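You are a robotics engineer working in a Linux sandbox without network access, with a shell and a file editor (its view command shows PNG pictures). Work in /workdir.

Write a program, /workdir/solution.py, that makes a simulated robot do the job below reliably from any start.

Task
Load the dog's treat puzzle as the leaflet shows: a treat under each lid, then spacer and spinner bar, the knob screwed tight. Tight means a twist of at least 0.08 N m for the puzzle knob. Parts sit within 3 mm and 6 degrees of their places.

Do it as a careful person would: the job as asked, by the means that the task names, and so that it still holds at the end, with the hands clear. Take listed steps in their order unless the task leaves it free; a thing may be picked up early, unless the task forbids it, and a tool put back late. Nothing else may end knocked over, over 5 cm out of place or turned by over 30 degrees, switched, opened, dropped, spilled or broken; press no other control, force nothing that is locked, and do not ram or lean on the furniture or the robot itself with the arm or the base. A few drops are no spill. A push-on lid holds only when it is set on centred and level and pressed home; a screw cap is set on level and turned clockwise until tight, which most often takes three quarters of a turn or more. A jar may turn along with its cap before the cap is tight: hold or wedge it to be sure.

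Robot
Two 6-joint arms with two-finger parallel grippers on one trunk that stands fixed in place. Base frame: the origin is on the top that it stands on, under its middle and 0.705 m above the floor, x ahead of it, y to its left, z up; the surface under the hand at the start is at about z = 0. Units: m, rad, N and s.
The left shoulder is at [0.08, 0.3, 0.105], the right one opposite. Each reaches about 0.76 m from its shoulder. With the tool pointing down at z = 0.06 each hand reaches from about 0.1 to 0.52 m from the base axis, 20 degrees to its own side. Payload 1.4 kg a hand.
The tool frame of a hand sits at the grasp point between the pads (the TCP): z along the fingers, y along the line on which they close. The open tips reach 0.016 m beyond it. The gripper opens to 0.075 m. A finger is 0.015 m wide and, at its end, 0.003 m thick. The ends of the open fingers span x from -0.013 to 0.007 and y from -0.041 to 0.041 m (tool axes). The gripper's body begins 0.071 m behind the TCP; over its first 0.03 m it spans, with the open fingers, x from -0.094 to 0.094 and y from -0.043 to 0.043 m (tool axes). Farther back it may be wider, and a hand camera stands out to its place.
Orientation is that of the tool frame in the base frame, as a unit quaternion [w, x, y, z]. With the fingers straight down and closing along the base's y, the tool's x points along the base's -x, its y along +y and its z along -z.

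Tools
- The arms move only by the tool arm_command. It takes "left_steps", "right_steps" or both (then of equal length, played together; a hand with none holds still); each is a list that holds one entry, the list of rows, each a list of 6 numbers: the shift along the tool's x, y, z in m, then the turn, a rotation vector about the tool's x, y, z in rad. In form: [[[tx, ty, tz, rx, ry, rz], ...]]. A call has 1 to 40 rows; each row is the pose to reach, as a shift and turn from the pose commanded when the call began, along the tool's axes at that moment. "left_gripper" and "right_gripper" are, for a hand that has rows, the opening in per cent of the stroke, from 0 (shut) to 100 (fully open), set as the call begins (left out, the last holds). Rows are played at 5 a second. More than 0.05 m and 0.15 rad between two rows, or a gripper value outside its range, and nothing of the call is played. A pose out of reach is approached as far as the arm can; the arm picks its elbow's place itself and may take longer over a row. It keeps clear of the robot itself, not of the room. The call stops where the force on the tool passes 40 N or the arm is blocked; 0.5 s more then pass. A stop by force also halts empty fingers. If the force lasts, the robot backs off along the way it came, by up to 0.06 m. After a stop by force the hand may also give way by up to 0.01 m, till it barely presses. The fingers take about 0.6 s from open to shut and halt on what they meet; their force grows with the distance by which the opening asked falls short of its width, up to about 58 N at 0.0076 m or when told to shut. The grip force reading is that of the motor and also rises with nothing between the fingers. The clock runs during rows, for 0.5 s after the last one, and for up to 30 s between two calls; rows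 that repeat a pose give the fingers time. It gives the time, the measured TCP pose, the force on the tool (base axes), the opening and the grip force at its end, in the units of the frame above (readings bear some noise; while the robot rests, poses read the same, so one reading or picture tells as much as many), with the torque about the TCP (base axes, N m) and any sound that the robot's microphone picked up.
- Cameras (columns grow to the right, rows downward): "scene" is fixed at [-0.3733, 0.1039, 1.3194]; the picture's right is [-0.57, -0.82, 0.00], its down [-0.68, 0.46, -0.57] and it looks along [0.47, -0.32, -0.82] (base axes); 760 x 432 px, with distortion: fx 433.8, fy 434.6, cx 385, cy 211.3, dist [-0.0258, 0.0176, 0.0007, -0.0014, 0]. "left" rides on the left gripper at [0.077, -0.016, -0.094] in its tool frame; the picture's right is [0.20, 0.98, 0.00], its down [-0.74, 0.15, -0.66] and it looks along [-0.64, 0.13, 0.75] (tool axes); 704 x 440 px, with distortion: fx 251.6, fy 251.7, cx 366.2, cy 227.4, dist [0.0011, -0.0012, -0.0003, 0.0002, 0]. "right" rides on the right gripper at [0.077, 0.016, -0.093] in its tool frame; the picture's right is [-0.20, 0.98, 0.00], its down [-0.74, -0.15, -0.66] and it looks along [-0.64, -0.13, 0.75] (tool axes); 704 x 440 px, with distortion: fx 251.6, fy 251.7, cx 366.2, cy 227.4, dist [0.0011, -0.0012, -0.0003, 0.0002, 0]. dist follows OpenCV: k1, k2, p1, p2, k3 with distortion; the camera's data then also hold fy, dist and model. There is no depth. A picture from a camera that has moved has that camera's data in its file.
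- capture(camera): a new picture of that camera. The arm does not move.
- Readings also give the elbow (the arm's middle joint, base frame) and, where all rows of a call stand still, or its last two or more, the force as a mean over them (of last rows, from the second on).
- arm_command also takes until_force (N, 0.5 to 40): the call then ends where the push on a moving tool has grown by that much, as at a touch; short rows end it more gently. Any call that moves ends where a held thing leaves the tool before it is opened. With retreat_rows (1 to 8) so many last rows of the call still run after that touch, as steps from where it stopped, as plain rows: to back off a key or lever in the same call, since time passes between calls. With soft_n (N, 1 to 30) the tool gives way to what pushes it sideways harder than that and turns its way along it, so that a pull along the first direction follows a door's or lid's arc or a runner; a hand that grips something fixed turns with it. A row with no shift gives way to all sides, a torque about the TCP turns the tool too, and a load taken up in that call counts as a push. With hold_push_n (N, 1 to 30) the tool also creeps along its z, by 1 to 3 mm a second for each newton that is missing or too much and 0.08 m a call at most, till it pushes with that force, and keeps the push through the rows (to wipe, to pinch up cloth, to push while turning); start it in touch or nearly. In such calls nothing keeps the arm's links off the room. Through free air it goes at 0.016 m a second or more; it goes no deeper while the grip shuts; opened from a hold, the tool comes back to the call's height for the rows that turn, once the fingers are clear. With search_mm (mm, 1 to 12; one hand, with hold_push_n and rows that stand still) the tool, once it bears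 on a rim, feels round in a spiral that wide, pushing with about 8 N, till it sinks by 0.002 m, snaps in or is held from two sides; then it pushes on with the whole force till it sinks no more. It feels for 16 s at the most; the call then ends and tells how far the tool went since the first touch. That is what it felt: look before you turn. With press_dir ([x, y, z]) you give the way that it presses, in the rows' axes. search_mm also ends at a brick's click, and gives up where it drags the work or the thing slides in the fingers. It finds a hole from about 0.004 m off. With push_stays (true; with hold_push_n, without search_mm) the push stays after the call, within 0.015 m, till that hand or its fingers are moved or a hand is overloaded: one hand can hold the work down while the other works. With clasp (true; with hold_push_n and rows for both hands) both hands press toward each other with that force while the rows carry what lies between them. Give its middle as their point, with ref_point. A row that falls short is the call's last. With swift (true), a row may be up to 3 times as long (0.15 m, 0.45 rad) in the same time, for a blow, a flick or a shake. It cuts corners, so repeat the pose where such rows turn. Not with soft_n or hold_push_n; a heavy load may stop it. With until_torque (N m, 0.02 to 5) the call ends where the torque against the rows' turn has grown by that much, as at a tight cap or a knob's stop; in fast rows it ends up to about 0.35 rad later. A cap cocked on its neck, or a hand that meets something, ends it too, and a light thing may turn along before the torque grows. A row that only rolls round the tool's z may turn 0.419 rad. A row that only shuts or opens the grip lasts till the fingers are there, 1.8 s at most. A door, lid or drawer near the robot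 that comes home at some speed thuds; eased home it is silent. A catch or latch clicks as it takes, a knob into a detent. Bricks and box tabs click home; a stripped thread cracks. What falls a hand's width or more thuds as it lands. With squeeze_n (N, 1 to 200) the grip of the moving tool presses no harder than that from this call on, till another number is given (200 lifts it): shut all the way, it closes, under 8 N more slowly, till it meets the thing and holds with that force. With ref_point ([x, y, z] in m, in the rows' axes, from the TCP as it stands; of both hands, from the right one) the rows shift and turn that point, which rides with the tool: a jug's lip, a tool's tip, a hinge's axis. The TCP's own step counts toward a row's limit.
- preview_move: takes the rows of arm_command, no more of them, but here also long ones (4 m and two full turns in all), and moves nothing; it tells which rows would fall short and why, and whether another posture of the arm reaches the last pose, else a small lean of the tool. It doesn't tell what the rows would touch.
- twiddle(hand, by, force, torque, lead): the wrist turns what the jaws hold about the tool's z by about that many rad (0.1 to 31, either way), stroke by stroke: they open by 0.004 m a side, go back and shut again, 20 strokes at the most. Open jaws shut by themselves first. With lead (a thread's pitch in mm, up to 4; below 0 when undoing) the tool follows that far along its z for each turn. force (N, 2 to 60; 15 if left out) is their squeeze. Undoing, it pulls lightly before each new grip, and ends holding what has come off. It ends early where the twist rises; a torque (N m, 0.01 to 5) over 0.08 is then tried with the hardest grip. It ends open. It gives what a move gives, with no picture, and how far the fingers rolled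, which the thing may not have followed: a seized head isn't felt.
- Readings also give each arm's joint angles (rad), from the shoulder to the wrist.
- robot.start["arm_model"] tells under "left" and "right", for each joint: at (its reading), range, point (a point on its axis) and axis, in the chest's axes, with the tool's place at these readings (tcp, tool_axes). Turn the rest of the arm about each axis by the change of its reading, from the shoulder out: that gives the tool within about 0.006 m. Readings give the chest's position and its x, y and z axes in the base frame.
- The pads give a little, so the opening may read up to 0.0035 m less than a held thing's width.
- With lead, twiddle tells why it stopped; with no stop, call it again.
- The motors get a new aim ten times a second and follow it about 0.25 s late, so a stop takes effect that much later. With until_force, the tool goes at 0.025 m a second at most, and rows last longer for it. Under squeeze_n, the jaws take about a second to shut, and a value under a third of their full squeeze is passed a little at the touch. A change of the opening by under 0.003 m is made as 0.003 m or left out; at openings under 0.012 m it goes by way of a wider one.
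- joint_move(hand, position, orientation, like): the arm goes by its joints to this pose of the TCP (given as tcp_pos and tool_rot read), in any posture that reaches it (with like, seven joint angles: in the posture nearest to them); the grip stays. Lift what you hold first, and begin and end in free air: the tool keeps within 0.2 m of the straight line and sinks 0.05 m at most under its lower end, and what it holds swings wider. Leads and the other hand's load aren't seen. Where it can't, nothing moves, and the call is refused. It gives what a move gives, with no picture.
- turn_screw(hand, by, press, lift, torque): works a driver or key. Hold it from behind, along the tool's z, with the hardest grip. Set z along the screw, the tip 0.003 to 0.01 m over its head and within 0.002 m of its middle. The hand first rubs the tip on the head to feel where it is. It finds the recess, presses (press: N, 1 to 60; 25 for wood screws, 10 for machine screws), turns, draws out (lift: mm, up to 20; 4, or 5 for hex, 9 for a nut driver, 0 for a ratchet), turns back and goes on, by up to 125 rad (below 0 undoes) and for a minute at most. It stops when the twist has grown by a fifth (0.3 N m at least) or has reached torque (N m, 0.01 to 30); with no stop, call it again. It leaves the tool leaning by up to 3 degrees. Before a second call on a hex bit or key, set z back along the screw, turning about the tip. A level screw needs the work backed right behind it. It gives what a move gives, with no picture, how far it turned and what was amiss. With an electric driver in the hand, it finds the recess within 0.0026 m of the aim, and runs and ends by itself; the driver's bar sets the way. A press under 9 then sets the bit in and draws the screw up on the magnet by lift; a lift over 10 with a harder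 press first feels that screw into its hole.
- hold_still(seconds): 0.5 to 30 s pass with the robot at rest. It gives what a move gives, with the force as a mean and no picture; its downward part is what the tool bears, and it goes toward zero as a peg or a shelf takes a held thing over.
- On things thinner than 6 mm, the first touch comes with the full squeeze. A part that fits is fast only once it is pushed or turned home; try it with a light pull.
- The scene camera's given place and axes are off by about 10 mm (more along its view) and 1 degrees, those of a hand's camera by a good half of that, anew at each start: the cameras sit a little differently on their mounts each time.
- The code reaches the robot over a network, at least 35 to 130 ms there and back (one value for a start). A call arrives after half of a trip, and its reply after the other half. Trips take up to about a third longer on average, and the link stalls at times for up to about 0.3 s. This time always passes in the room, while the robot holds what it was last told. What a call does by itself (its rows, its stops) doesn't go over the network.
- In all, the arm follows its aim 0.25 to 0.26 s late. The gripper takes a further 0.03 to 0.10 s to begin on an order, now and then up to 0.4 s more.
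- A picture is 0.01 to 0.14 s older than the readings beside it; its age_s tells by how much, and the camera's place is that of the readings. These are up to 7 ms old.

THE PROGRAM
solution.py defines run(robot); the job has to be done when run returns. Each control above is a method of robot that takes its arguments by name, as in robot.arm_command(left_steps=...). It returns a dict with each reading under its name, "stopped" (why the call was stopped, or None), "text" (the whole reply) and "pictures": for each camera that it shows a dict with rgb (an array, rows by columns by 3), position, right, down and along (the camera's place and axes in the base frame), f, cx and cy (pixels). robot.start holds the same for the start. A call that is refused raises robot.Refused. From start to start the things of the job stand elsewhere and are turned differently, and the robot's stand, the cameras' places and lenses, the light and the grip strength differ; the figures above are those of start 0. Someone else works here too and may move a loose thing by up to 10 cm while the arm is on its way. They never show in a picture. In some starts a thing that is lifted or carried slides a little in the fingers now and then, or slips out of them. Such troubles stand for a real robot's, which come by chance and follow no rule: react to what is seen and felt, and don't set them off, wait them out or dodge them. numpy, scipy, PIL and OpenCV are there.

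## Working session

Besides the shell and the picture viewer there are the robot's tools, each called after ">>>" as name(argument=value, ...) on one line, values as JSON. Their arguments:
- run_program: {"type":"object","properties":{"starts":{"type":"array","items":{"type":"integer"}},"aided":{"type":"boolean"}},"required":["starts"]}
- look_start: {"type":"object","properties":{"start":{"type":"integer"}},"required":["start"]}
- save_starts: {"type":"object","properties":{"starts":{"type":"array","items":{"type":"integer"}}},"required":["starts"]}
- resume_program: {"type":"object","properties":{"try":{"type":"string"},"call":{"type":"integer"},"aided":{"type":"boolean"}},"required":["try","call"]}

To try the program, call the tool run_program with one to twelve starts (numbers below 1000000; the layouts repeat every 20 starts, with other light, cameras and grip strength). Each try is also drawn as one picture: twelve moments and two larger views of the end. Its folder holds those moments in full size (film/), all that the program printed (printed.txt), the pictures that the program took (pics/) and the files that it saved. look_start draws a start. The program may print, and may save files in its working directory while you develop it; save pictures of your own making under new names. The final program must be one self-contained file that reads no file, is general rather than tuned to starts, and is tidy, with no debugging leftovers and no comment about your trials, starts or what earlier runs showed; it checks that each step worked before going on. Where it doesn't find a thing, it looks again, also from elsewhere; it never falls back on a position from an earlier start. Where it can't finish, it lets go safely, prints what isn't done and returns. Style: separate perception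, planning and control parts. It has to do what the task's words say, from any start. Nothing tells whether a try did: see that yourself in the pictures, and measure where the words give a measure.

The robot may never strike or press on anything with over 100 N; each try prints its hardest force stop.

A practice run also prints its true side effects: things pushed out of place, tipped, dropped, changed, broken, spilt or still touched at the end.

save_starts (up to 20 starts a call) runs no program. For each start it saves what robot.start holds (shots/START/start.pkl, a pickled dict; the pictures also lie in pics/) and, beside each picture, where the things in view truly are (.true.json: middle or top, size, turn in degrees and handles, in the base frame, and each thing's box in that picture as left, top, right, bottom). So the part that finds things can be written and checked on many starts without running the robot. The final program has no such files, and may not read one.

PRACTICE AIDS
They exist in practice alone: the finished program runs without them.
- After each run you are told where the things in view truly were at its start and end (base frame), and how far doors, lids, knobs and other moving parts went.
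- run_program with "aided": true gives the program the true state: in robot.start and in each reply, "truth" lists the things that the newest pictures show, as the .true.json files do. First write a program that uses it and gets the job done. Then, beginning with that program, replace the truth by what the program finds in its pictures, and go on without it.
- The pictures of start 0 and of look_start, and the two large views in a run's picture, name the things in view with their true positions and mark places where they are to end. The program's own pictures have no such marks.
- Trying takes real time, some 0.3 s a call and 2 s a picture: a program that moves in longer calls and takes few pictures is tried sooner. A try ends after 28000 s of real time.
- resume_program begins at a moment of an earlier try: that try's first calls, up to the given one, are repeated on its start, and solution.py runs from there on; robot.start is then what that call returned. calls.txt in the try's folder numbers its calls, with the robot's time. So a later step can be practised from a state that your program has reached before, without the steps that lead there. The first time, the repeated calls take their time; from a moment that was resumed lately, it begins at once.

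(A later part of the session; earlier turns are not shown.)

View /workdir/runs/011_start46/film.png

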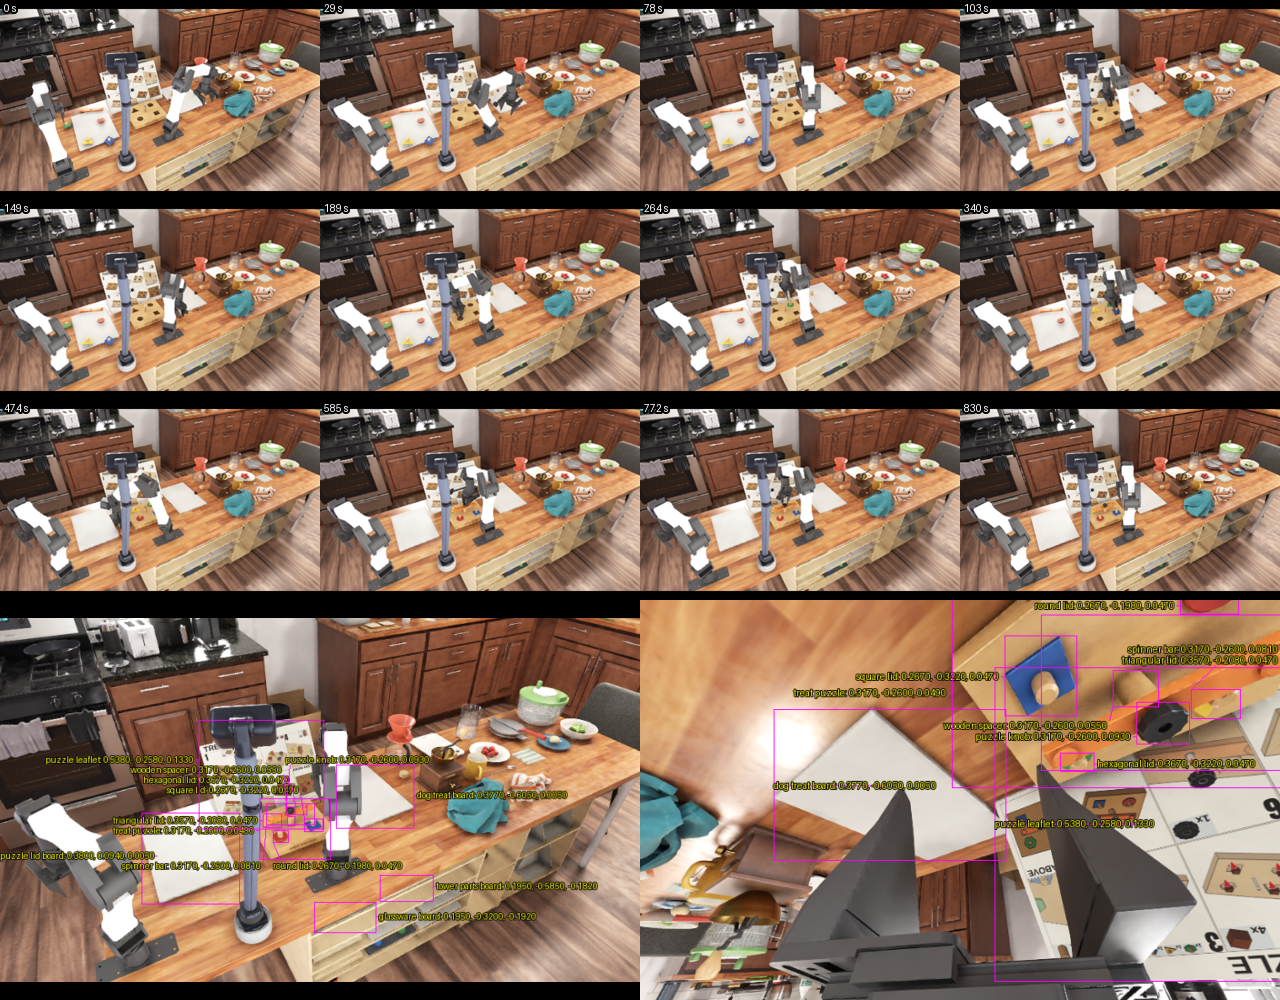

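```bash
cd /workdir && awk '$1>=118 && $1<=345' runs/011_start53/trace.txt | sed 's/load True//; s/ tilt [0-9]*\/[0-9]*$//' | tr -s ' ' | cut -c1-150 | head -120
```

```text
120 191s in place treat in the round well True
120 191s == TASK advance hexagonal lid
120 191s look_at [488.9 372.2 31.7] 0.17
122 195s plan ('left', 1.1, 'lean', '[5.1]', '') [494.8 376.1 31.4] ev 0.72 err [1.8 3.1 7.4] yaw [29.6]
124 199s plan ('left', 0.8, 'lean', '[9.8]', '') [495.2 374.9 31.3] ev 0.79 err [2.2 1.9 7.3] yaw [29.2]
129 206s grip w 17.0 f 23.2
131 208s loc False hand [2.3 0.1 13.5] bias [-1.1 0.2 1.5] puz [216.6 282.6 38.1] tilt [22.6] w 17.0 err [3.5 2.4 4.0] yaw [28.6]
133 215s loc 8 hand [2.6 0.1 13.8] bias [-1.1 0.2 1.6] puz [48.4 -62.2 29.8] tilt [0.2] w 17.0 err [1.5 1.9 0.1] yaw [29.5]
137 218s loc 2 hand [2.8 0.1 13.8] bias [-1.1 0.2 1.5] puz [50.4 -61.4 18.9] tilt [0.3] w 17.0 err [1.4 2.3 0.2] yaw [29.9]
139 221s loc 3 hand [2.8 0.1 13.8] bias [-1.0 0.2 1.5] puz [50.0 -60.6 20.4] tilt [0.2] w 17.0 err [1.0 2.0 -0.2] yaw [29.5]
141 223s loc 1 hand [2.9 0.1 13.8] bias [-1.0 0.2 1.5] puz [49.7 -62.8 19.9] tilt [0.2] w 17.0 err [1.7 1.7 0.2] yaw [29.9]
142 225s descended 12.4 F [-0.5, 1.2, 3.3]
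143 225s loc 1 hand [2.9 0.0 13.8] bias [-1.0 0.2 1.5] puz [50.1 -62.8 16.6] tilt [0.4] w 17.0 err [1.0 1.6 -0.1] yaw [29.9]
143 225s PECK felt 0.3
145 227s loc 1 hand [2.9 0.0 13.7] bias [-1.1 0.2 1.6] puz [50.2 -61.4 23.1] tilt [0.1] w 17.0 err [1.2 1.9 0.5] yaw [29.5]
146 229s descended 15.7 F [0.0, -0.1, 4.6]
147 229s loc 1 hand [2.9 0.0 13.7] bias [-1.1 0.2 1.5] puz [49.9 -61.8 15.8] tilt [0.5] w 17.0 err [0.9 1.5 0.1] yaw [29.5]
147 229s PECK felt 1.1
149 231s loc 1 hand [3.1 0.0 13.4] bias [-1.3 0.2 1.9] puz [49.1 -61.6 19.6] tilt [0.2] w 17.0 err [1.0 1.7 -0.0] yaw [29.6]
150 233s descended 12.2 F [0.6, -1.1, 3.2]
151 233s loc 1 hand [3.1 0.0 13.3] bias [-1.2 0.2 1.8] puz [49.9 -62.1 16.3] tilt [0.4] w 17.0 err [0.8 2.2 0.6] yaw [29.6]
151 233s PECK felt 0.6
153 235s loc 2 hand [3.1 -0.0 13.2] bias [-1.3 0.2 2.0] puz [51.0 -62.2 21.0] tilt [0.1] w 17.0 err [0.9 2.0 0.4] yaw [29.4]
154 237s descended 13.5 F [1.3, -2.2, 5.5]
155 237s loc 0 hand [3.1 -0.0 13.1] bias [-1.3 0.2 2.0] puz [51.6 -63.1 18.2] tilt [0.3] w 17.0 err [0.5 2.1 0.5] yaw [29.4]
155 237s PECK felt -1.3
157 239s loc 0 hand [3.0 0.0 13.5] bias [-1.1 0.2 1.7] puz [50.8 -60.7 22.9] tilt [0.3] w 17.0 err [1.7 1.5 0.2] yaw [29.9]
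158 241s descended 15.4 F [-0.1, 0.3, 4.9]
159 241s loc 2 hand [3.0 0.0 13.4] bias [-1.1 0.2 1.7] puz [50.3 -62.1 16.3] tilt [0.4] w 17.0 err [1.3 1.1 -0.4] yaw [29.7]
159 241s PECK felt 0.6
161 243s loc 1 hand [3.0 0.0 13.3] bias [-1.2 0.2 1.8] puz [49.4 -63.7 19.6] tilt [0.3] w 17.0 err [1.3 1.5 -0.0] yaw [29.5]
162 245s descended 12.1 F [0.0, -0.4, 5.5]
163 245s loc 0 hand [3.0 -0.0 13.2] bias [-1.2 0.2 1.7] puz [49.3 -63.2 16.8] tilt [0.2] w 17.0 err [1.3 2.0 0.2] yaw [29.6]
163 245s PECK felt 0.1
165 247s loc 1 hand [3.0 -0.0 13.2] bias [-1.2 0.2 1.8] puz [46.9 -60.1 20.1] tilt [0.2] w 17.0 err [0.8 1.1 0.5] yaw [29.5]
167 249s loc 1 hand [3.0 -0.0 13.2] bias [-1.2 0.2 1.7] puz [49.1 -61.3 21.4] tilt [0.1] w 17.0 err [1.0 1.9 -0.2] yaw [29.7]
169 251s loc 1 hand [3.0 0.0 13.2] bias [-1.2 0.2 1.8] puz [46.5 -60.5 21.5] tilt [0.1] w 17.0 err [1.5 1.7 -0.2] yaw [29.5]
171 253s loc 0 hand [3.0 0.0 13.2] bias [-1.2 0.2 1.8] puz [49.9 -59.6 21.8] tilt [0.2] w 17.0 err [0.9 1.6 0.2] yaw [29.8]
172 255s descended 14.3 F [-0.2, -0.4, 0.9]
173 255s loc 0 hand [2.9 -0.0 13.2] bias [-1.2 0.2 1.7] puz [49.1 -61.4 10.3] tilt [0.2] w 17.0 err [1.0 1.7 -0.3] yaw [29.6]
174 256s descended 1.0 F [0.7, -0.3, 2.0]
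175 256s loc 0 hand [2.9 -0.0 13.1] bias [-1.2 0.2 1.7] puz [49.1 -61.5 10.4] tilt [0.1] w 17.0 err [1.0 1.7 -0.3] yaw [29.5]
178 260s measured hexagonal lid sup 0.70 share 0.72 [1.3 -0.5 -0.4] [0.4 1.2 -0.2] err [3.2 0.7 -1.5] yaw [29.4]
178 260s in place hexagonal lid True
178 260s == TASK advance triangular lid
178 260s look_at [242.7 432.3 26.7] 0.17
180 264s plan ('left', -0.3, 'lean', '[0.0]', '') [243.0 436.9 27.1] ev 0.75 err [2.0 14.9 0.1] yaw [-29.5]
182 267s plan ('left', -0.7, 'lean', '[0.0]', '') [243.0 435.7 27.0] ev 0.77 err [2.0 13.7 0.0] yaw [-29.9]
186 273s grip w 17.0 f 23.9
188 275s loc False hand [-2.6 0.1 12.6] bias [-0.3 0.0 0.3] puz [-26.8 344.8 40.8] tilt [0.1] w 17.0 err [2.9 14.5 2.3] yaw [-30.2]
190 279s loc 11 hand [-2.5 0.1 12.2] bias [0.0 0.0 -0.1] puz [46.4 60.4 29.3] tilt [0.6] w 17.0 err [7.8 9.8 -0.3] yaw [-30.6]
192 281s loc 5 hand [-2.5 0.1 12.0] bias [0.1 -0.0 -0.3] puz [43.9 63.5 20.4] tilt [0.3] w 17.0 err [7.0 10.1 -0.3] yaw [-30.4]
194 284s loc 4 hand [-2.3 0.1 11.8] bias [0.3 -0.0 -0.6] puz [45.8 61.6 21.5] tilt [0.4] w 17.0 err [6.8 10.4 -0.1] yaw [-30.3]
196 286s loc 5 hand [-2.3 0.1 11.8] bias [0.3 -0.0 -0.6] puz [43.8 62.1 21.2] tilt [0.5] w 17.0 err [6.7 10.9 -0.4] yaw [-30.5]
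198 288s loc 3 hand [-2.1 0.1 11.7] bias [0.5 -0.1 -0.7] puz [46.2 61.7 20.8] tilt [0.3] w 17.0 err [7.0 10.6 0.2] yaw [-30.9]
199 290s descended 13.3 F [2.9, -0.9, 1.2]
200 290s loc 2 hand [-2.3 0.1 11.6] bias [0.4 -0.1 -0.7] puz [45.5 62.0 10.1] tilt [0.5] w 17.0 err [7.3 11.0 -0.6] yaw [-29.9]
201 291s descended 1.0 F [-2.0, 0.2, 1.1]
202 291s loc 1 hand [-2.4 0.1 11.6] bias [0.4 -0.0 -0.7] puz [45.6 62.0 10.1] tilt [0.5] w 17.0 err [7.4 11.0 -0.5] yaw [-30.0]
205 294s measured triangular lid sup 0.76 share 1.00 [0.1 -0.3 2.0] [-0.2 -0.7 0.3] err [6.7 10.7 0.9] yaw [-29.9]
205 294s in place triangular lid True
205 294s == TASK advance square lid
205 294s look_at [46.4 455.0 26.2] 0.17
207 298s plan ('left', -0.2, 'lean', '[0.0]', '') [44.6 460.5 26.2] ev 0.70 err [0.6 4.5 8.2] yaw [0.4]
209 301s plan ('left', -0.7, 'lean', '[0.0]', '') [44.5 461.1 26.3] ev 0.73 err [0.5 5.1 8.3] yaw [0.5]
214 308s grip w 16.8 f 23.3
216 310s loc False hand [2.2 0.1 16.7] bias [-1.2 0.2 1.7] puz [-225.7 367.7 34.9] tilt [0.7] w 17.0 err [0.2 4.7 5.8] yaw [-0.4]
218 318s loc 4 hand [3.3 -0.3 16.3] bias [-1.1 0.2 1.6] puz [-50.9 -59.5 32.4] tilt [2.2] w 17.0 err [0.3 3.9 1.9] yaw [0.2]
220 320s loc 5 hand [3.3 -0.4 16.1] bias [-1.0 0.1 1.5] puz [-48.5 -61.0 20.5] tilt [0.1] w 17.0 err [-0.6 4.2 2.0] yaw [0.1]
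222 322s loc 4 hand [3.2 -0.2 16.3] bias [-1.1 0.2 1.6] puz [-51.0 -62.2 20.2] tilt [0.4] w 17.0 err [-0.3 3.9 1.7] yaw [0.3]
224 324s loc 2 hand [3.4 -0.3 16.0] bias [-1.0 0.1 1.5] puz [-48.8 -62.7 21.1] tilt [0.3] w 17.0 err [-0.1 4.3 2.7] yaw [-0.0]
226 326s loc 0 hand [3.4 -0.2 16.1] bias [-1.1 0.2 1.6] puz [-51.2 -62.0 21.9] tilt [0.1] w 17.0 err [-0.5 4.0 2.5] yaw [0.3]
227 328s descended 14.5 F [2.7, -5.9, 4.7]
228 328s loc 2 hand [3.2 -0.2 16.1] bias [-1.1 0.2 1.6] puz [-51.5 -60.5 12.4] tilt [0.4] w 17.0 err [-0.9 3.5 1.9] yaw [-0.6]
228 328s PECK felt 4.5
230 330s loc 4 hand [5.0 -0.5 13.5] bias [-2.5 0.3 3.6] puz [-47.7 -61.9 22.6] tilt [0.4] w 17.0 err [-1.2 5.1 4.1] yaw [0.3]
232 333s loc 2 hand [5.0 -0.6 13.4] bias [-2.4 0.3 3.6] puz [-49.2 -61.3 22.6] tilt [0.4] w 17.0 err [-1.7 5.7 5.1] yaw [-0.2]
238 337s loc 3 hand [5.0 -0.6 13.4] bias [-2.4 0.3 3.6] puz [-49.6 -62.8 22.5] tilt [0.3] w 17.0 err [-2.2 5.2 5.0] yaw [0.0]
239 339s descended 15.0 F [2.4, -0.8, 9.1]
240 339s loc 4 hand [3.5 -0.4 10.8] bias [-2.4 0.3 3.6] puz [-50.9 -60.8 21.5] tilt [5.8] w 17.0 err [-1.5 5.2 4.0] yaw [-1.2]
240 339s PECK felt -4.6
242 341s loc 9 hand [1.6 -0.1 13.6] bias [-1.7 0.2 2.5] puz [-51.9 -60.8 18.8] tilt [0.1] w 17.0 err [-0.6 3.2 2.3] yaw [-0.3]
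244 343s loc 6 hand [1.5 -0.1 13.6] bias [-1.7 0.2 2.5] puz [-52.1 -60.8 18.9] tilt [0.6] w 17.0 err [0.3 3.2 2.4] yaw [-0.4]
246 345s loc 4 hand [1.5 -0.1 13.6] bias [-1.7 0.2 2.5] puz [-51.4 -60.3 19.8] tilt [0.3] w 17.0 err [-0.0 3.7 2.4] yaw [-0.1]
247 347s descended 12.3 F [2.6, -2.6, 2.9]
248 347s loc 1 hand [1.5 -0.1 13.5] bias [-1.7 0.2 2.5] puz [-51.1 -60.8 12.5] tilt [0.3] w 17.0 err [0.2 3.2 2.0] yaw [-0.2]
248 347s PECK felt 4.4
255 353s loc 5 hand [2.7 -0.1 12.0] bias [-2.3 0.3 3.4] puz [-49.4 -62.8 22.1] tilt [0.2] w 17.0 err [-1.1 4.2 3.6] yaw [-0.3]
256 354s descended 14.6 F [4.2, -5.1, 8.4]
261 357s loc 2 hand [2.5 -0.2 11.9] bias [-2.3 0.3 3.4] puz [-51.0 -60.4 19.4] tilt [0.2] w 17.0 err [-0.7 3.6 3.9] yaw [0.5]
261 357s PECK felt -2.5
263 359s loc 4 hand [2.0 -0.2 12.5] bias [-2.0 0.3 2.9] puz [-49.2 -61.6 20.6] tilt [0.3] w 17.0 err [-0.9 3.5 3.1] yaw [-0.4]
264 361s descended 13.1 F [0.2, -1.3, 2.3]
265 361s loc 1 hand [2.0 -0.2 12.5] bias [-2.0 0.3 2.9] puz [-51.2 -60.5 13.4] tilt [0.5] w 17.0 err [-0.9 3.6 3.0] yaw [-0.6]
265 361s PECK felt 3.5
267 363s loc 3 hand [2.6 -0.2 11.7] bias [-2.3 0.3 3.3] puz [-49.1 -63.4 22.1] tilt [0.5] w 17.0 err [-0.8 3.7 3.6] yaw [-0.3]
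271 366s loc 3 hand [2.5 -0.2 11.7] bias [-2.3 0.3 3.4] puz [-52.7 -61.4 20.8] tilt [0.4] w 17.0 err [-0.5 3.7 3.4] yaw [-0.3]
273 368s loc 2 hand [2.6 -0.1 11.6] bias [-2.3 0.3 3.3] puz [-50.0 -63.6 22.1] tilt [0.6] w 17.0 err [-0.8 4.5 3.6] yaw [-0.2]
275 370s loc 3 hand [2.7 -0.0 11.6] bias [-2.2 0.3 3.3] puz [-50.6 -64.2 22.2] tilt [0.3] w 17.0 err [-1.4 3.8 3.8] yaw [-0.3]
276 372s descended 14.7 F [3.8, -4.2, 9.2]
281 374s loc 4 hand [2.4 -0.2 10.2] bias [-2.2 0.3 3.3] puz [-51.1 -62.8 22.1] tilt [4.7] w 17.0 err [-0.9 4.2 4.6] yaw [-0.9]
281 374s PECK felt -5.2
285 378s loc 5 hand [0.4 -0.0 13.0] bias [-1.9 0.3 2.8] puz [-52.3 -59.8 19.4] tilt [0.6] w 17.0 err [-0.1 3.3 2.0] yaw [-0.5]
287 380s loc 5 hand [0.4 -0.0 12.9] bias [-1.9 0.3 2.8] puz [-52.4 -58.6 21.1] tilt [0.0] w 17.0 err [-0.2 3.4 2.7] yaw [-0.9]
289 382s loc 3 hand [0.4 -0.0 12.8] bias [-1.9 0.3 2.8] puz [-52.0 -59.8 19.6] tilt [0.2] w 17.0 err [0.2 3.3 2.1] yaw [-0.4]
290 384s descended 12.1 F [4.4, -5.3, 6.6]
291 384s loc 1 hand [0.8 0.0 12.8] bias [-1.9 0.3 2.8] puz [-51.1 -60.3 18.1] tilt [2.1] w 17.0 err [0.0 2.8 2.7] yaw [-0.4]
291 384s PECK felt -1.2
293 386s loc 4 hand [0.6 0.0 13.1] bias [-1.8 0.2 2.6] puz [-49.2 -63.2 19.9] tilt [0.3] w 17.0 err [-0.0 2.9 1.5] yaw [-0.2]
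297 389s loc 2 hand [2.7 -0.2 10.5] bias [-1.7 0.2 2.6] puz [-48.7 -63.0 24.9] tilt [0.3] w 17.0 err [-1.6 4.0 4.5] yaw [0.0]
299 391s loc 3 hand [2.7 -0.4 10.3] bias [-1.7 0.2 2.6] puz [-47.8 -64.8 23.0] tilt [0.6] w 17.0 err [-1.7 4.3 4.6] yaw [0.2]
300 393s descended 15.5 F [3.1, -4.3, 10.0]
306 397s loc 2 hand [2.7 -0.5 10.1] bias [-1.7 0.2 2.6] puz [-48.1 -64.2 22.7] tilt [1.1] w 17.0 err [-2.0 4.8 4.3] yaw [0.1]
306 397s PECK felt -5.8
306 397s SETBACK the square lid does not go in
306 397s recover
307 398s grip w 17.0 f 23.7
312 401s loc 3 hand [1.2 -0.2 12.2] bias [-1.3 0.2 2.0] puz [-45.7 -69.4 52.7] tilt [1.6] w 17.0 err [-0.6 3.7 3.3] yaw [0.7]
312 401s set_down [120.0 0.0 18.4] [2.1]
314 405s loc 10 hand [1.2 -0.2 12.1] bias [-1.3 0.2 2.0] puz [-145.8 -94.3 5.2] tilt [1.4] w 17.0 err [-0.8 4.2 4.0] yaw [-0.2]
```

```bash
cd /workdir && cat > dev/tr.sh <<'EOF'
#!/bin/sh
# tr.sh RUN START FROM TO
awk -v a=$3 -v b=$4 '$1>=a && $1<=b' /workdir/runs/$(printf %03d $1)_start$2/trace.txt | sed 's/load True//; s/ bias \[[^]]*\]//' | tr -s ' ' | cut -c1-${W:-150}
EOF
chmod +x dev/tr.sh; dev/tr.sh 11 47 26 72; echo; dev/tr.sh 11 47 132 176;echo; dev/tr.sh 11 47 216 246
```

```text
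 29 48s found puzzle [315.3 -51.6 37.0] [3.7] true [0.317, -0.06] -90.0
 29 48s surveyed puzzle [319.7 -62.0 36.5] [-0.1] true [0.317, -0.06] -90.0
 29 48s treat [('[240.4 -388.6 18.2]', 0.84), ('[313.2 -353.5 18.1]', 0.8), ('[147.1 -245.8 9.2]', 0.66), ('[332.7 -242.7 9.3]', 0.52), ('[188.7 371.7
 29 48s triangular lid [('[287.1 269.1 26.8]', 0.69)]
 29 48s hexagonal lid [('[376.6 428.3 22.4]', 0.65)]
 29 48s round lid [('[404.9 229.6 17.6]', 0.74)]
 29 48s square lid [('[191.0 338.0 23.7]', 0.69), ('[186.3 358.6 24.0]', 0.24)]
 29 48s spacer [('[366.5 -406.0 27.0]', 0.73), ('[401.7 -627.9 14.3]', 0.36)]
 29 48s spinner bar [('[313.0 -544.6 14.9]', 0.39), ('[397.8 -544.2 15.0]', 0.38)]
 29 48s knob [('[506.4 -440.4 19.4]', 0.56), ('[80.8 -200.1 11.8]', 0.26)]
 29 48s == TASK advance treat in the hexagonal well
 29 48s plan ('right', 0.2, 'lean', '[6.0]', '') [147.1 -245.8 9.2] ev 0.66 err [1.1 -2.8 0.2] yaw [0.1] tilt 0/0
 32 64s SETBACK the treat is not where it was
 32 64s recover
 36 69s plan ('right', 0.9, 'lean', '[6.0]', '') [120.8 -190.8 9.2] ev 0.71 err [1.8 -1.8 0.2] yaw [-0.1] tilt 0/0
 38 72s plan ('right', -0.1, 'lean', '[6.0]', '') [121.4 -190.9 9.3] ev 0.69 err [2.4 -1.9 0.3] yaw [0.8] tilt 0/0
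 42 76s SETBACK the hand does not get to the treat
 42 76s recover
 46 80s plan ('right', 1.9, 'lean', '[12.0]', '') [121.2 -191.2 9.3] ev 0.71 err [2.2 -2.2 0.3] yaw [-0.6] tilt 0/0
 49 89s plan ('right', 1.2, 'lean', '[12.0]', '') [120.6 -191.2 9.2] ev 0.81 err [1.6 -2.2 0.2] yaw [-0.0] tilt 0/0
 53 94s SETBACK the hand does not get to the treat
 53 94s recover
 57 98s plan ('right', 1.9, 'lean', '[24.0]', '') [122.0 -190.7 9.0] ev 0.82 err [3.0 -1.7 0.0] yaw [2.2] tilt 0/0
 59 103s plan ('right', 1.4, 'lean', '[24.1]', '') [120.1 -192.6 9.1] ev 0.79 err [1.1 -3.6 0.1] yaw [0.7] tilt 0/0
 63 111s grip w 18.5 f 6.1
 65 112s loc 88 hand [-0.2 -0.5 14.0] puz [-190.3 -108.4 19.0] tilt [1.9] w 18.0 err [1.1 -0.2 1.6] yaw [-0.4] tilt 2/1
 68 122s loc 13 hand [1.1 -0.8 13.0] puz [47.9 -62.8 21.9] tilt [6.9] w 18.0 err [2.2 -1.9 -0.7] yaw [1.0] tilt 7/1
 70 124s loc 11 hand [1.2 -0.8 12.5] puz [49.7 -62.6 22.5] tilt [3.7] w 18.0 err [2.1 -1.4 0.0] yaw [0.7] tilt 4/5
 72 126s loc 9 hand [1.4 -0.8 12.2] puz [48.6 -62.5 12.1] tilt [1.3] w 18.0 err [1.9 -1.0 0.7] yaw [-0.3] tilt 1/2

138 229s plan ('left', 5.8, 'lean', '[28.2]', '') [379.8 431.0 24.0] ev 0.80 err [-0.2 6.0 2.0] yaw [28.7] tilt 14/15
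147 239s grip w 16.8 f 24.7
149 241s loc False hand [4.5 0.7 11.1] puz [63.1 465.8 31.3] tilt [14.5] w 17.0 err [0.2 5.0 1.8] yaw [28.0] tilt 14/15
149 241s SETBACK the hexagonal lid cannot be fitted as it is held
149 241s recover
150 242s grip w 16.8 f 25.8
153 245s loc False hand [4.5 0.8 11.2] puz [63.4 456.7 63.8] tilt [14.5] w 17.0 err [0.5 4.9 2.3] yaw [28.0] tilt 14/15
153 245s set_down [360.0 360.0 29.0] [6.8]
155 250s loc False hand [4.5 0.8 11.3] puz [26.1 417.7 12.1] tilt [7.1] w 17.0 err [2.2 1.8 1.6] yaw [-29.9] tilt 7/6
159 255s plan ('left', 1.2, 'lean', '[24.0]', '') [365.7 362.5 26.5] ev 0.79 err [4.7 4.5 -0.5] yaw [-29.6] tilt 0/0
161 258s plan ('left', 0.7, 'lean', '[24.0]', '') [364.3 361.3 26.5] ev 0.88 err [3.3 3.3 -0.5] yaw [29.6] tilt 0/0
166 266s grip w 16.8 f 26.3
168 268s loc False hand [3.6 0.7 13.1] puz [27.2 419.0 34.4] tilt [0.7] w 17.0 err [2.3 2.2 0.9] yaw [-29.0] tilt 1/0
170 273s loc 11 hand [6.2 0.5 15.0] puz [50.6 -61.9 25.5] tilt [0.7] w 17.0 err [1.9 -0.6 0.1] yaw [29.6] tilt 1/1
172 276s loc 5 hand [6.4 0.4 14.6] puz [51.3 -58.7 18.1] tilt [0.6] w 17.0 err [0.5 -1.5 0.7] yaw [-29.6] tilt 1/1
174 278s loc 3 hand [6.4 0.4 14.6] puz [48.6 -61.0 20.5] tilt [0.5] w 17.0 err [0.6 -0.8 0.2] yaw [29.7] tilt 1/1
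176 280s loc 5 hand [6.4 0.4 14.6] puz [47.9 -64.3 19.1] tilt [0.4] w 17.0 err [1.0 -1.1 0.7] yaw [29.9] tilt 1/0

216 329s descended 1.0 F [1.9, -1.9, 2.0]
217 329s loc 3 hand [-1.8 0.7 12.1] puz [44.8 61.9 10.2] tilt [0.5] w 17.0 err [5.5 -9.7 -0.3] yaw [-30.1] tilt 1/0
220 332s measured triangular lid sup 0.70 share 0.86 [-0.2 -0.6 -0.4] [-2.1 -0.0 -0.1] err [5.4 -10.2 -1.4] yaw [-30.1] tilt 2/0
220 332s in place triangular lid True
220 332s == TASK advance square lid
220 332s plan ('left', 1.0, 'lean', '[17.1]', '') [192.4 336.1 24.4] ev 0.71 err [1.4 1.1 2.4] yaw [0.4] tilt 16/18
223 341s plan ('left', 1.1, 'lean', '[17.6]', '') [189.2 335.7 24.0] ev 0.71 err [-1.8 0.7 2.0] yaw [0.4] tilt 17/18
227 346s SETBACK the hand does not get to the square lid
227 346s recover
236 353s plan ('left', 1.2, 'lean', '[21.2]', '') [189.3 336.1 24.3] ev 0.71 err [-1.7 1.1 2.3] yaw [0.6] tilt 17/18
238 356s plan ('left', 0.5, 'lean', '[18.7]', '') [189.9 337.1 24.6] ev 0.78 err [-1.1 2.1 2.6] yaw [0.6] tilt 17/18
242 363s grip w 16.8 f 25.7
244 365s loc False hand [-2.2 0.8 13.2] puz [-143.8 405.8 35.3] tilt [17.4] w 17.0 err [-1.1 3.3 3.9] yaw [0.1] tilt 17/18
```

```bash
cd /workdir && dev/tr.sh 11 41 120 142; echo; dev/tr.sh 11 53 28 46; echo; dev/tr.sh 11 58 30 58; echo; dev/tr.sh 11 40 60 78; echo;  dev/tr.sh 11 43 47 62
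```

```text
121 205s loc 15 hand [4.0 0.4 11.9] puz [-159.4 121.1 -2.2] tilt [6.5] w 17.0 err [0.6 -2.4 0.4] yaw [29.9] tilt 7/6
125 208s plan ('right', 0.1, 'lean', '[0.0]', '') [157.1 66.1 17.4] ev 0.67 err [1.1 -1.9 -0.6] yaw [-29.8] tilt 0/0
126 211s SETBACK the hand cannot get there
126 211s recover
129 212s REFUSED joint_move it found no way there; nothing moved
130 212s plan ('right', 0.1, 'lean', '[0.0]', '') [156.9 66.0 17.4] ev 0.79 err [0.9 -2.0 -0.6] yaw [-29.7] tilt 0/0
131 218s SETBACK the hand cannot get there
131 218s recover
135 222s plan ('right', 0.1, 'lean', '[0.0]', '') [156.9 66.0 17.4] ev 0.79 err [0.9 -2.0 -0.6] yaw [-29.7] tilt 0/0
138 229s plan ('right', -0.7, 'lean', '[0.0]', '') [155.5 68.5 17.6] ev 0.88 err [-0.5 0.5 -0.4] yaw [29.7] tilt 0/0
141 234s grip w 16.9 f 21.0

 34 52s found puzzle [285.0 89.5 37.0] [-2.7]
 34 52s surveyed puzzle [270.5 90.2 36.4] [-0.2]
 34 52s treat [('[208.5 -211.6 18.1]', 0.8), ('[175.6 -273.8 18.0]', 0.78), ('[251.4 -79.5 9.2]', 0.6), ('[294.8 -117.7 9.1]', 0.49), ('[592.9 358.1 9
 34 52s triangular lid [('[242.7 432.3 26.7]', 0.6)]
 34 52s hexagonal lid [('[488.9 372.2 31.7]', 0.45)]
 34 52s round lid [('[339.6 388.6 26.2]', 0.61)]
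 34 52s square lid [('[46.4 455.0 26.2]', 0.6), ('[65.8 464.0 17.6]', 0.22)]
 34 52s spacer [('[323.5 -238.3 27.0]', 0.67), ('[345.6 -475.0 18.7]', 0.31)]
 34 52s spinner bar [('[469.9 462.2 6.0]', 0.54), ('[395.8 -394.8 15.0]', 0.38)]
 34 52s knob [('[273.6 -377.6 16.9]', 0.63), ('[578.4 -211.6 19.3]', 0.27)]
 34 52s == TASK advance treat in the hexagonal well
 34 52s plan ('right', 0.3, 'lean', '[0.0]', '') [175.6 -273.8 18.0] ev 0.78 err [-1.4 -1.8 -0.0] yaw [1.1] tilt 0/0
 36 68s SETBACK the hand cannot get there
 36 68s recover
 40 72s plan ('right', 0.2, 'lean', '[0.0]', '') [177.9 -269.8 18.0] ev 0.85 err [0.9 2.2 0.0] yaw [1.6] tilt 0/0
 42 75s plan ('right', -0.4, 'lean', '[0.0]', '') [178.2 -270.3 17.9] ev 0.89 err [1.2 1.7 -0.1] yaw [0.5] tilt 0/0
 46 81s grip w 18.7 f 3.8

 35 52s found puzzle [317.4 -58.0 36.9] [2.2] true [0.317, -0.06] -90.0
 35 52s surveyed puzzle [318.4 -60.7 36.4] [0.1] true [0.317, -0.06] -90.0
 35 52s treat [('[370.3 -313.0 18.2]', 0.79), ('[470.9 -422.9 18.1]', 0.78), ('[265.4 -272.0 9.4]', 0.56), ('[145.8 -285.4 9.3]', 0.51), ('[246.8 -193
 35 52s triangular lid [('[218.2 231.0 27.0]', 0.71), ('[216.6 202.4 26.5]', 0.17)]
 35 52s hexagonal lid [('[413.5 309.7 26.3]', 0.75)]
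 35 52s round lid [('[404.8 228.2 26.3]', 0.7)]
 35 52s square lid [('[231.0 382.8 26.4]', 0.64), ('[238.4 361.3 26.3]', 0.2)]
 35 52s spacer [('[356.1 -237.8 18.1]', 0.65), ('[399.9 -617.5 16.1]', 0.38)]
 35 52s spinner bar [('[562.1 234.2 6.2]', 0.68), ('[433.1 422.3 14.9]', 0.38)]
 35 52s knob [('[350.0 -508.5 17.0]', 0.62), ('[79.4 198.1 12.0]', 0.26)]
 35 52s == TASK advance treat in the hexagonal well
 35 52s plan ('right', 3.4, 'lean', '[12.0]', '') [145.8 -285.4 9.3] ev 0.51 err [1.8 -1.4 0.3] yaw [-4.7] tilt 0/0
 38 66s plan ('right', 3.5, 'lean', '[5.9]', '') [144.2 -285.5 9.3] ev 0.49 err [0.2 -1.5 0.3] yaw [-2.2] tilt 0/0
 42 72s SETBACK the hand does not get to the treat
 42 72s recover
 46 75s plan ('right', 0.5, 'lean', '[16.2]', '') [264.8 -271.0 12.6] ev 0.62 err [1.8 -1.0 -0.4] yaw [4.3] tilt 22/24
 48 79s plan ('right', 0.2, 'lean', '[6.0]', '') [266.1 -275.8 9.6] ev 0.66 err [3.1 -5.8 -3.4] yaw [4.1] tilt 0/24
 50 82s plan ('right', -0.8, 'lean', '[3.2]', '') [263.9 -270.4 11.7] ev 0.59 err [0.9 -0.4 -1.3] yaw [3.1] tilt 9/24
 52 85s plan ('right', -2.0, 'lean', '[6.1]', '') [265.7 -272.5 11.9] ev 0.57 err [2.7 -2.5 -1.1] yaw [2.3] tilt 17/24
 56 93s grip w 18.7 f 6.0
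 58 95s loc False hand [0.8 -0.4 15.9] puz [-52.0 -207.8 25.3] tilt [29.7] w 19.0 err [2.9 -5.3 -3.3] yaw [-0.4] tilt 30/33

 60 104s loc 3 hand [1.4 -0.4 15.2] puz [44.8 60.7 14.4] tilt [0.1] w 19.0 err [2.8 -0.7 -1.2] yaw [0.9] tilt 0/1
 61 106s descended 15.6 F [-0.5, -0.2, -0.4]
 64 108s in place treat in the triangular well True
 64 108s == TASK advance treat in the square well
 64 108s plan ('right', 0.1, 'lean', '[0.0]', '') [374.4 -417.4 18.1] ev 0.89 err [3.4 -3.4 0.1] yaw [0.2] tilt 0/0
 66 113s SETBACK the treat is not where it was
 66 113s recover
 70 117s plan ('right', 0.1, 'lean', '[0.0]', '') [227.5 -443.2 18.1] ev 0.87 err [0.5 -3.2 0.1] yaw [-0.8] tilt 0/0
 72 120s plan ('right', -0.7, 'lean', '[0.0]', '') [230.0 -443.5 18.1] ev 0.90 err [3.0 -3.5 0.1] yaw [0.9] tilt 0/0
 76 126s grip w 18.6 f 5.0
 78 128s loc False hand [0.8 -0.4 15.3] puz [-89.5 -283.7 30.8] tilt [0.2] w 19.0 err [3.0 -2.8 0.2] yaw [0.6] tilt 0/0

 49 88s in place treat in the hexagonal well True
 49 88s == TASK advance treat in the triangular well
 49 88s plan ('right', 0.2, 'lean', '[6.0]', '') [359.3 -557.4 18.5] ev 0.75 err [8.3 -4.4 0.5] yaw [0.2] tilt 0/0
 51 92s SETBACK the treat is not where it was
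 51 92s recover
 55 96s look_at [199.1 -527.0 12.0] 0.17
 57 100s plan ('right', 0.4, 'lean', '[19.2]', '') [202.0 -526.5 12.3] ev 0.65 err [6.0 -6.5 -1.7] yaw [5.1] tilt 24/26
 59 103s plan ('right', 0.2, 'lean', '[25.0]', '') [203.6 -525.2 13.0] ev 0.67 err [7.6 -5.2 -1.0] yaw [3.4] tilt 30/26
```

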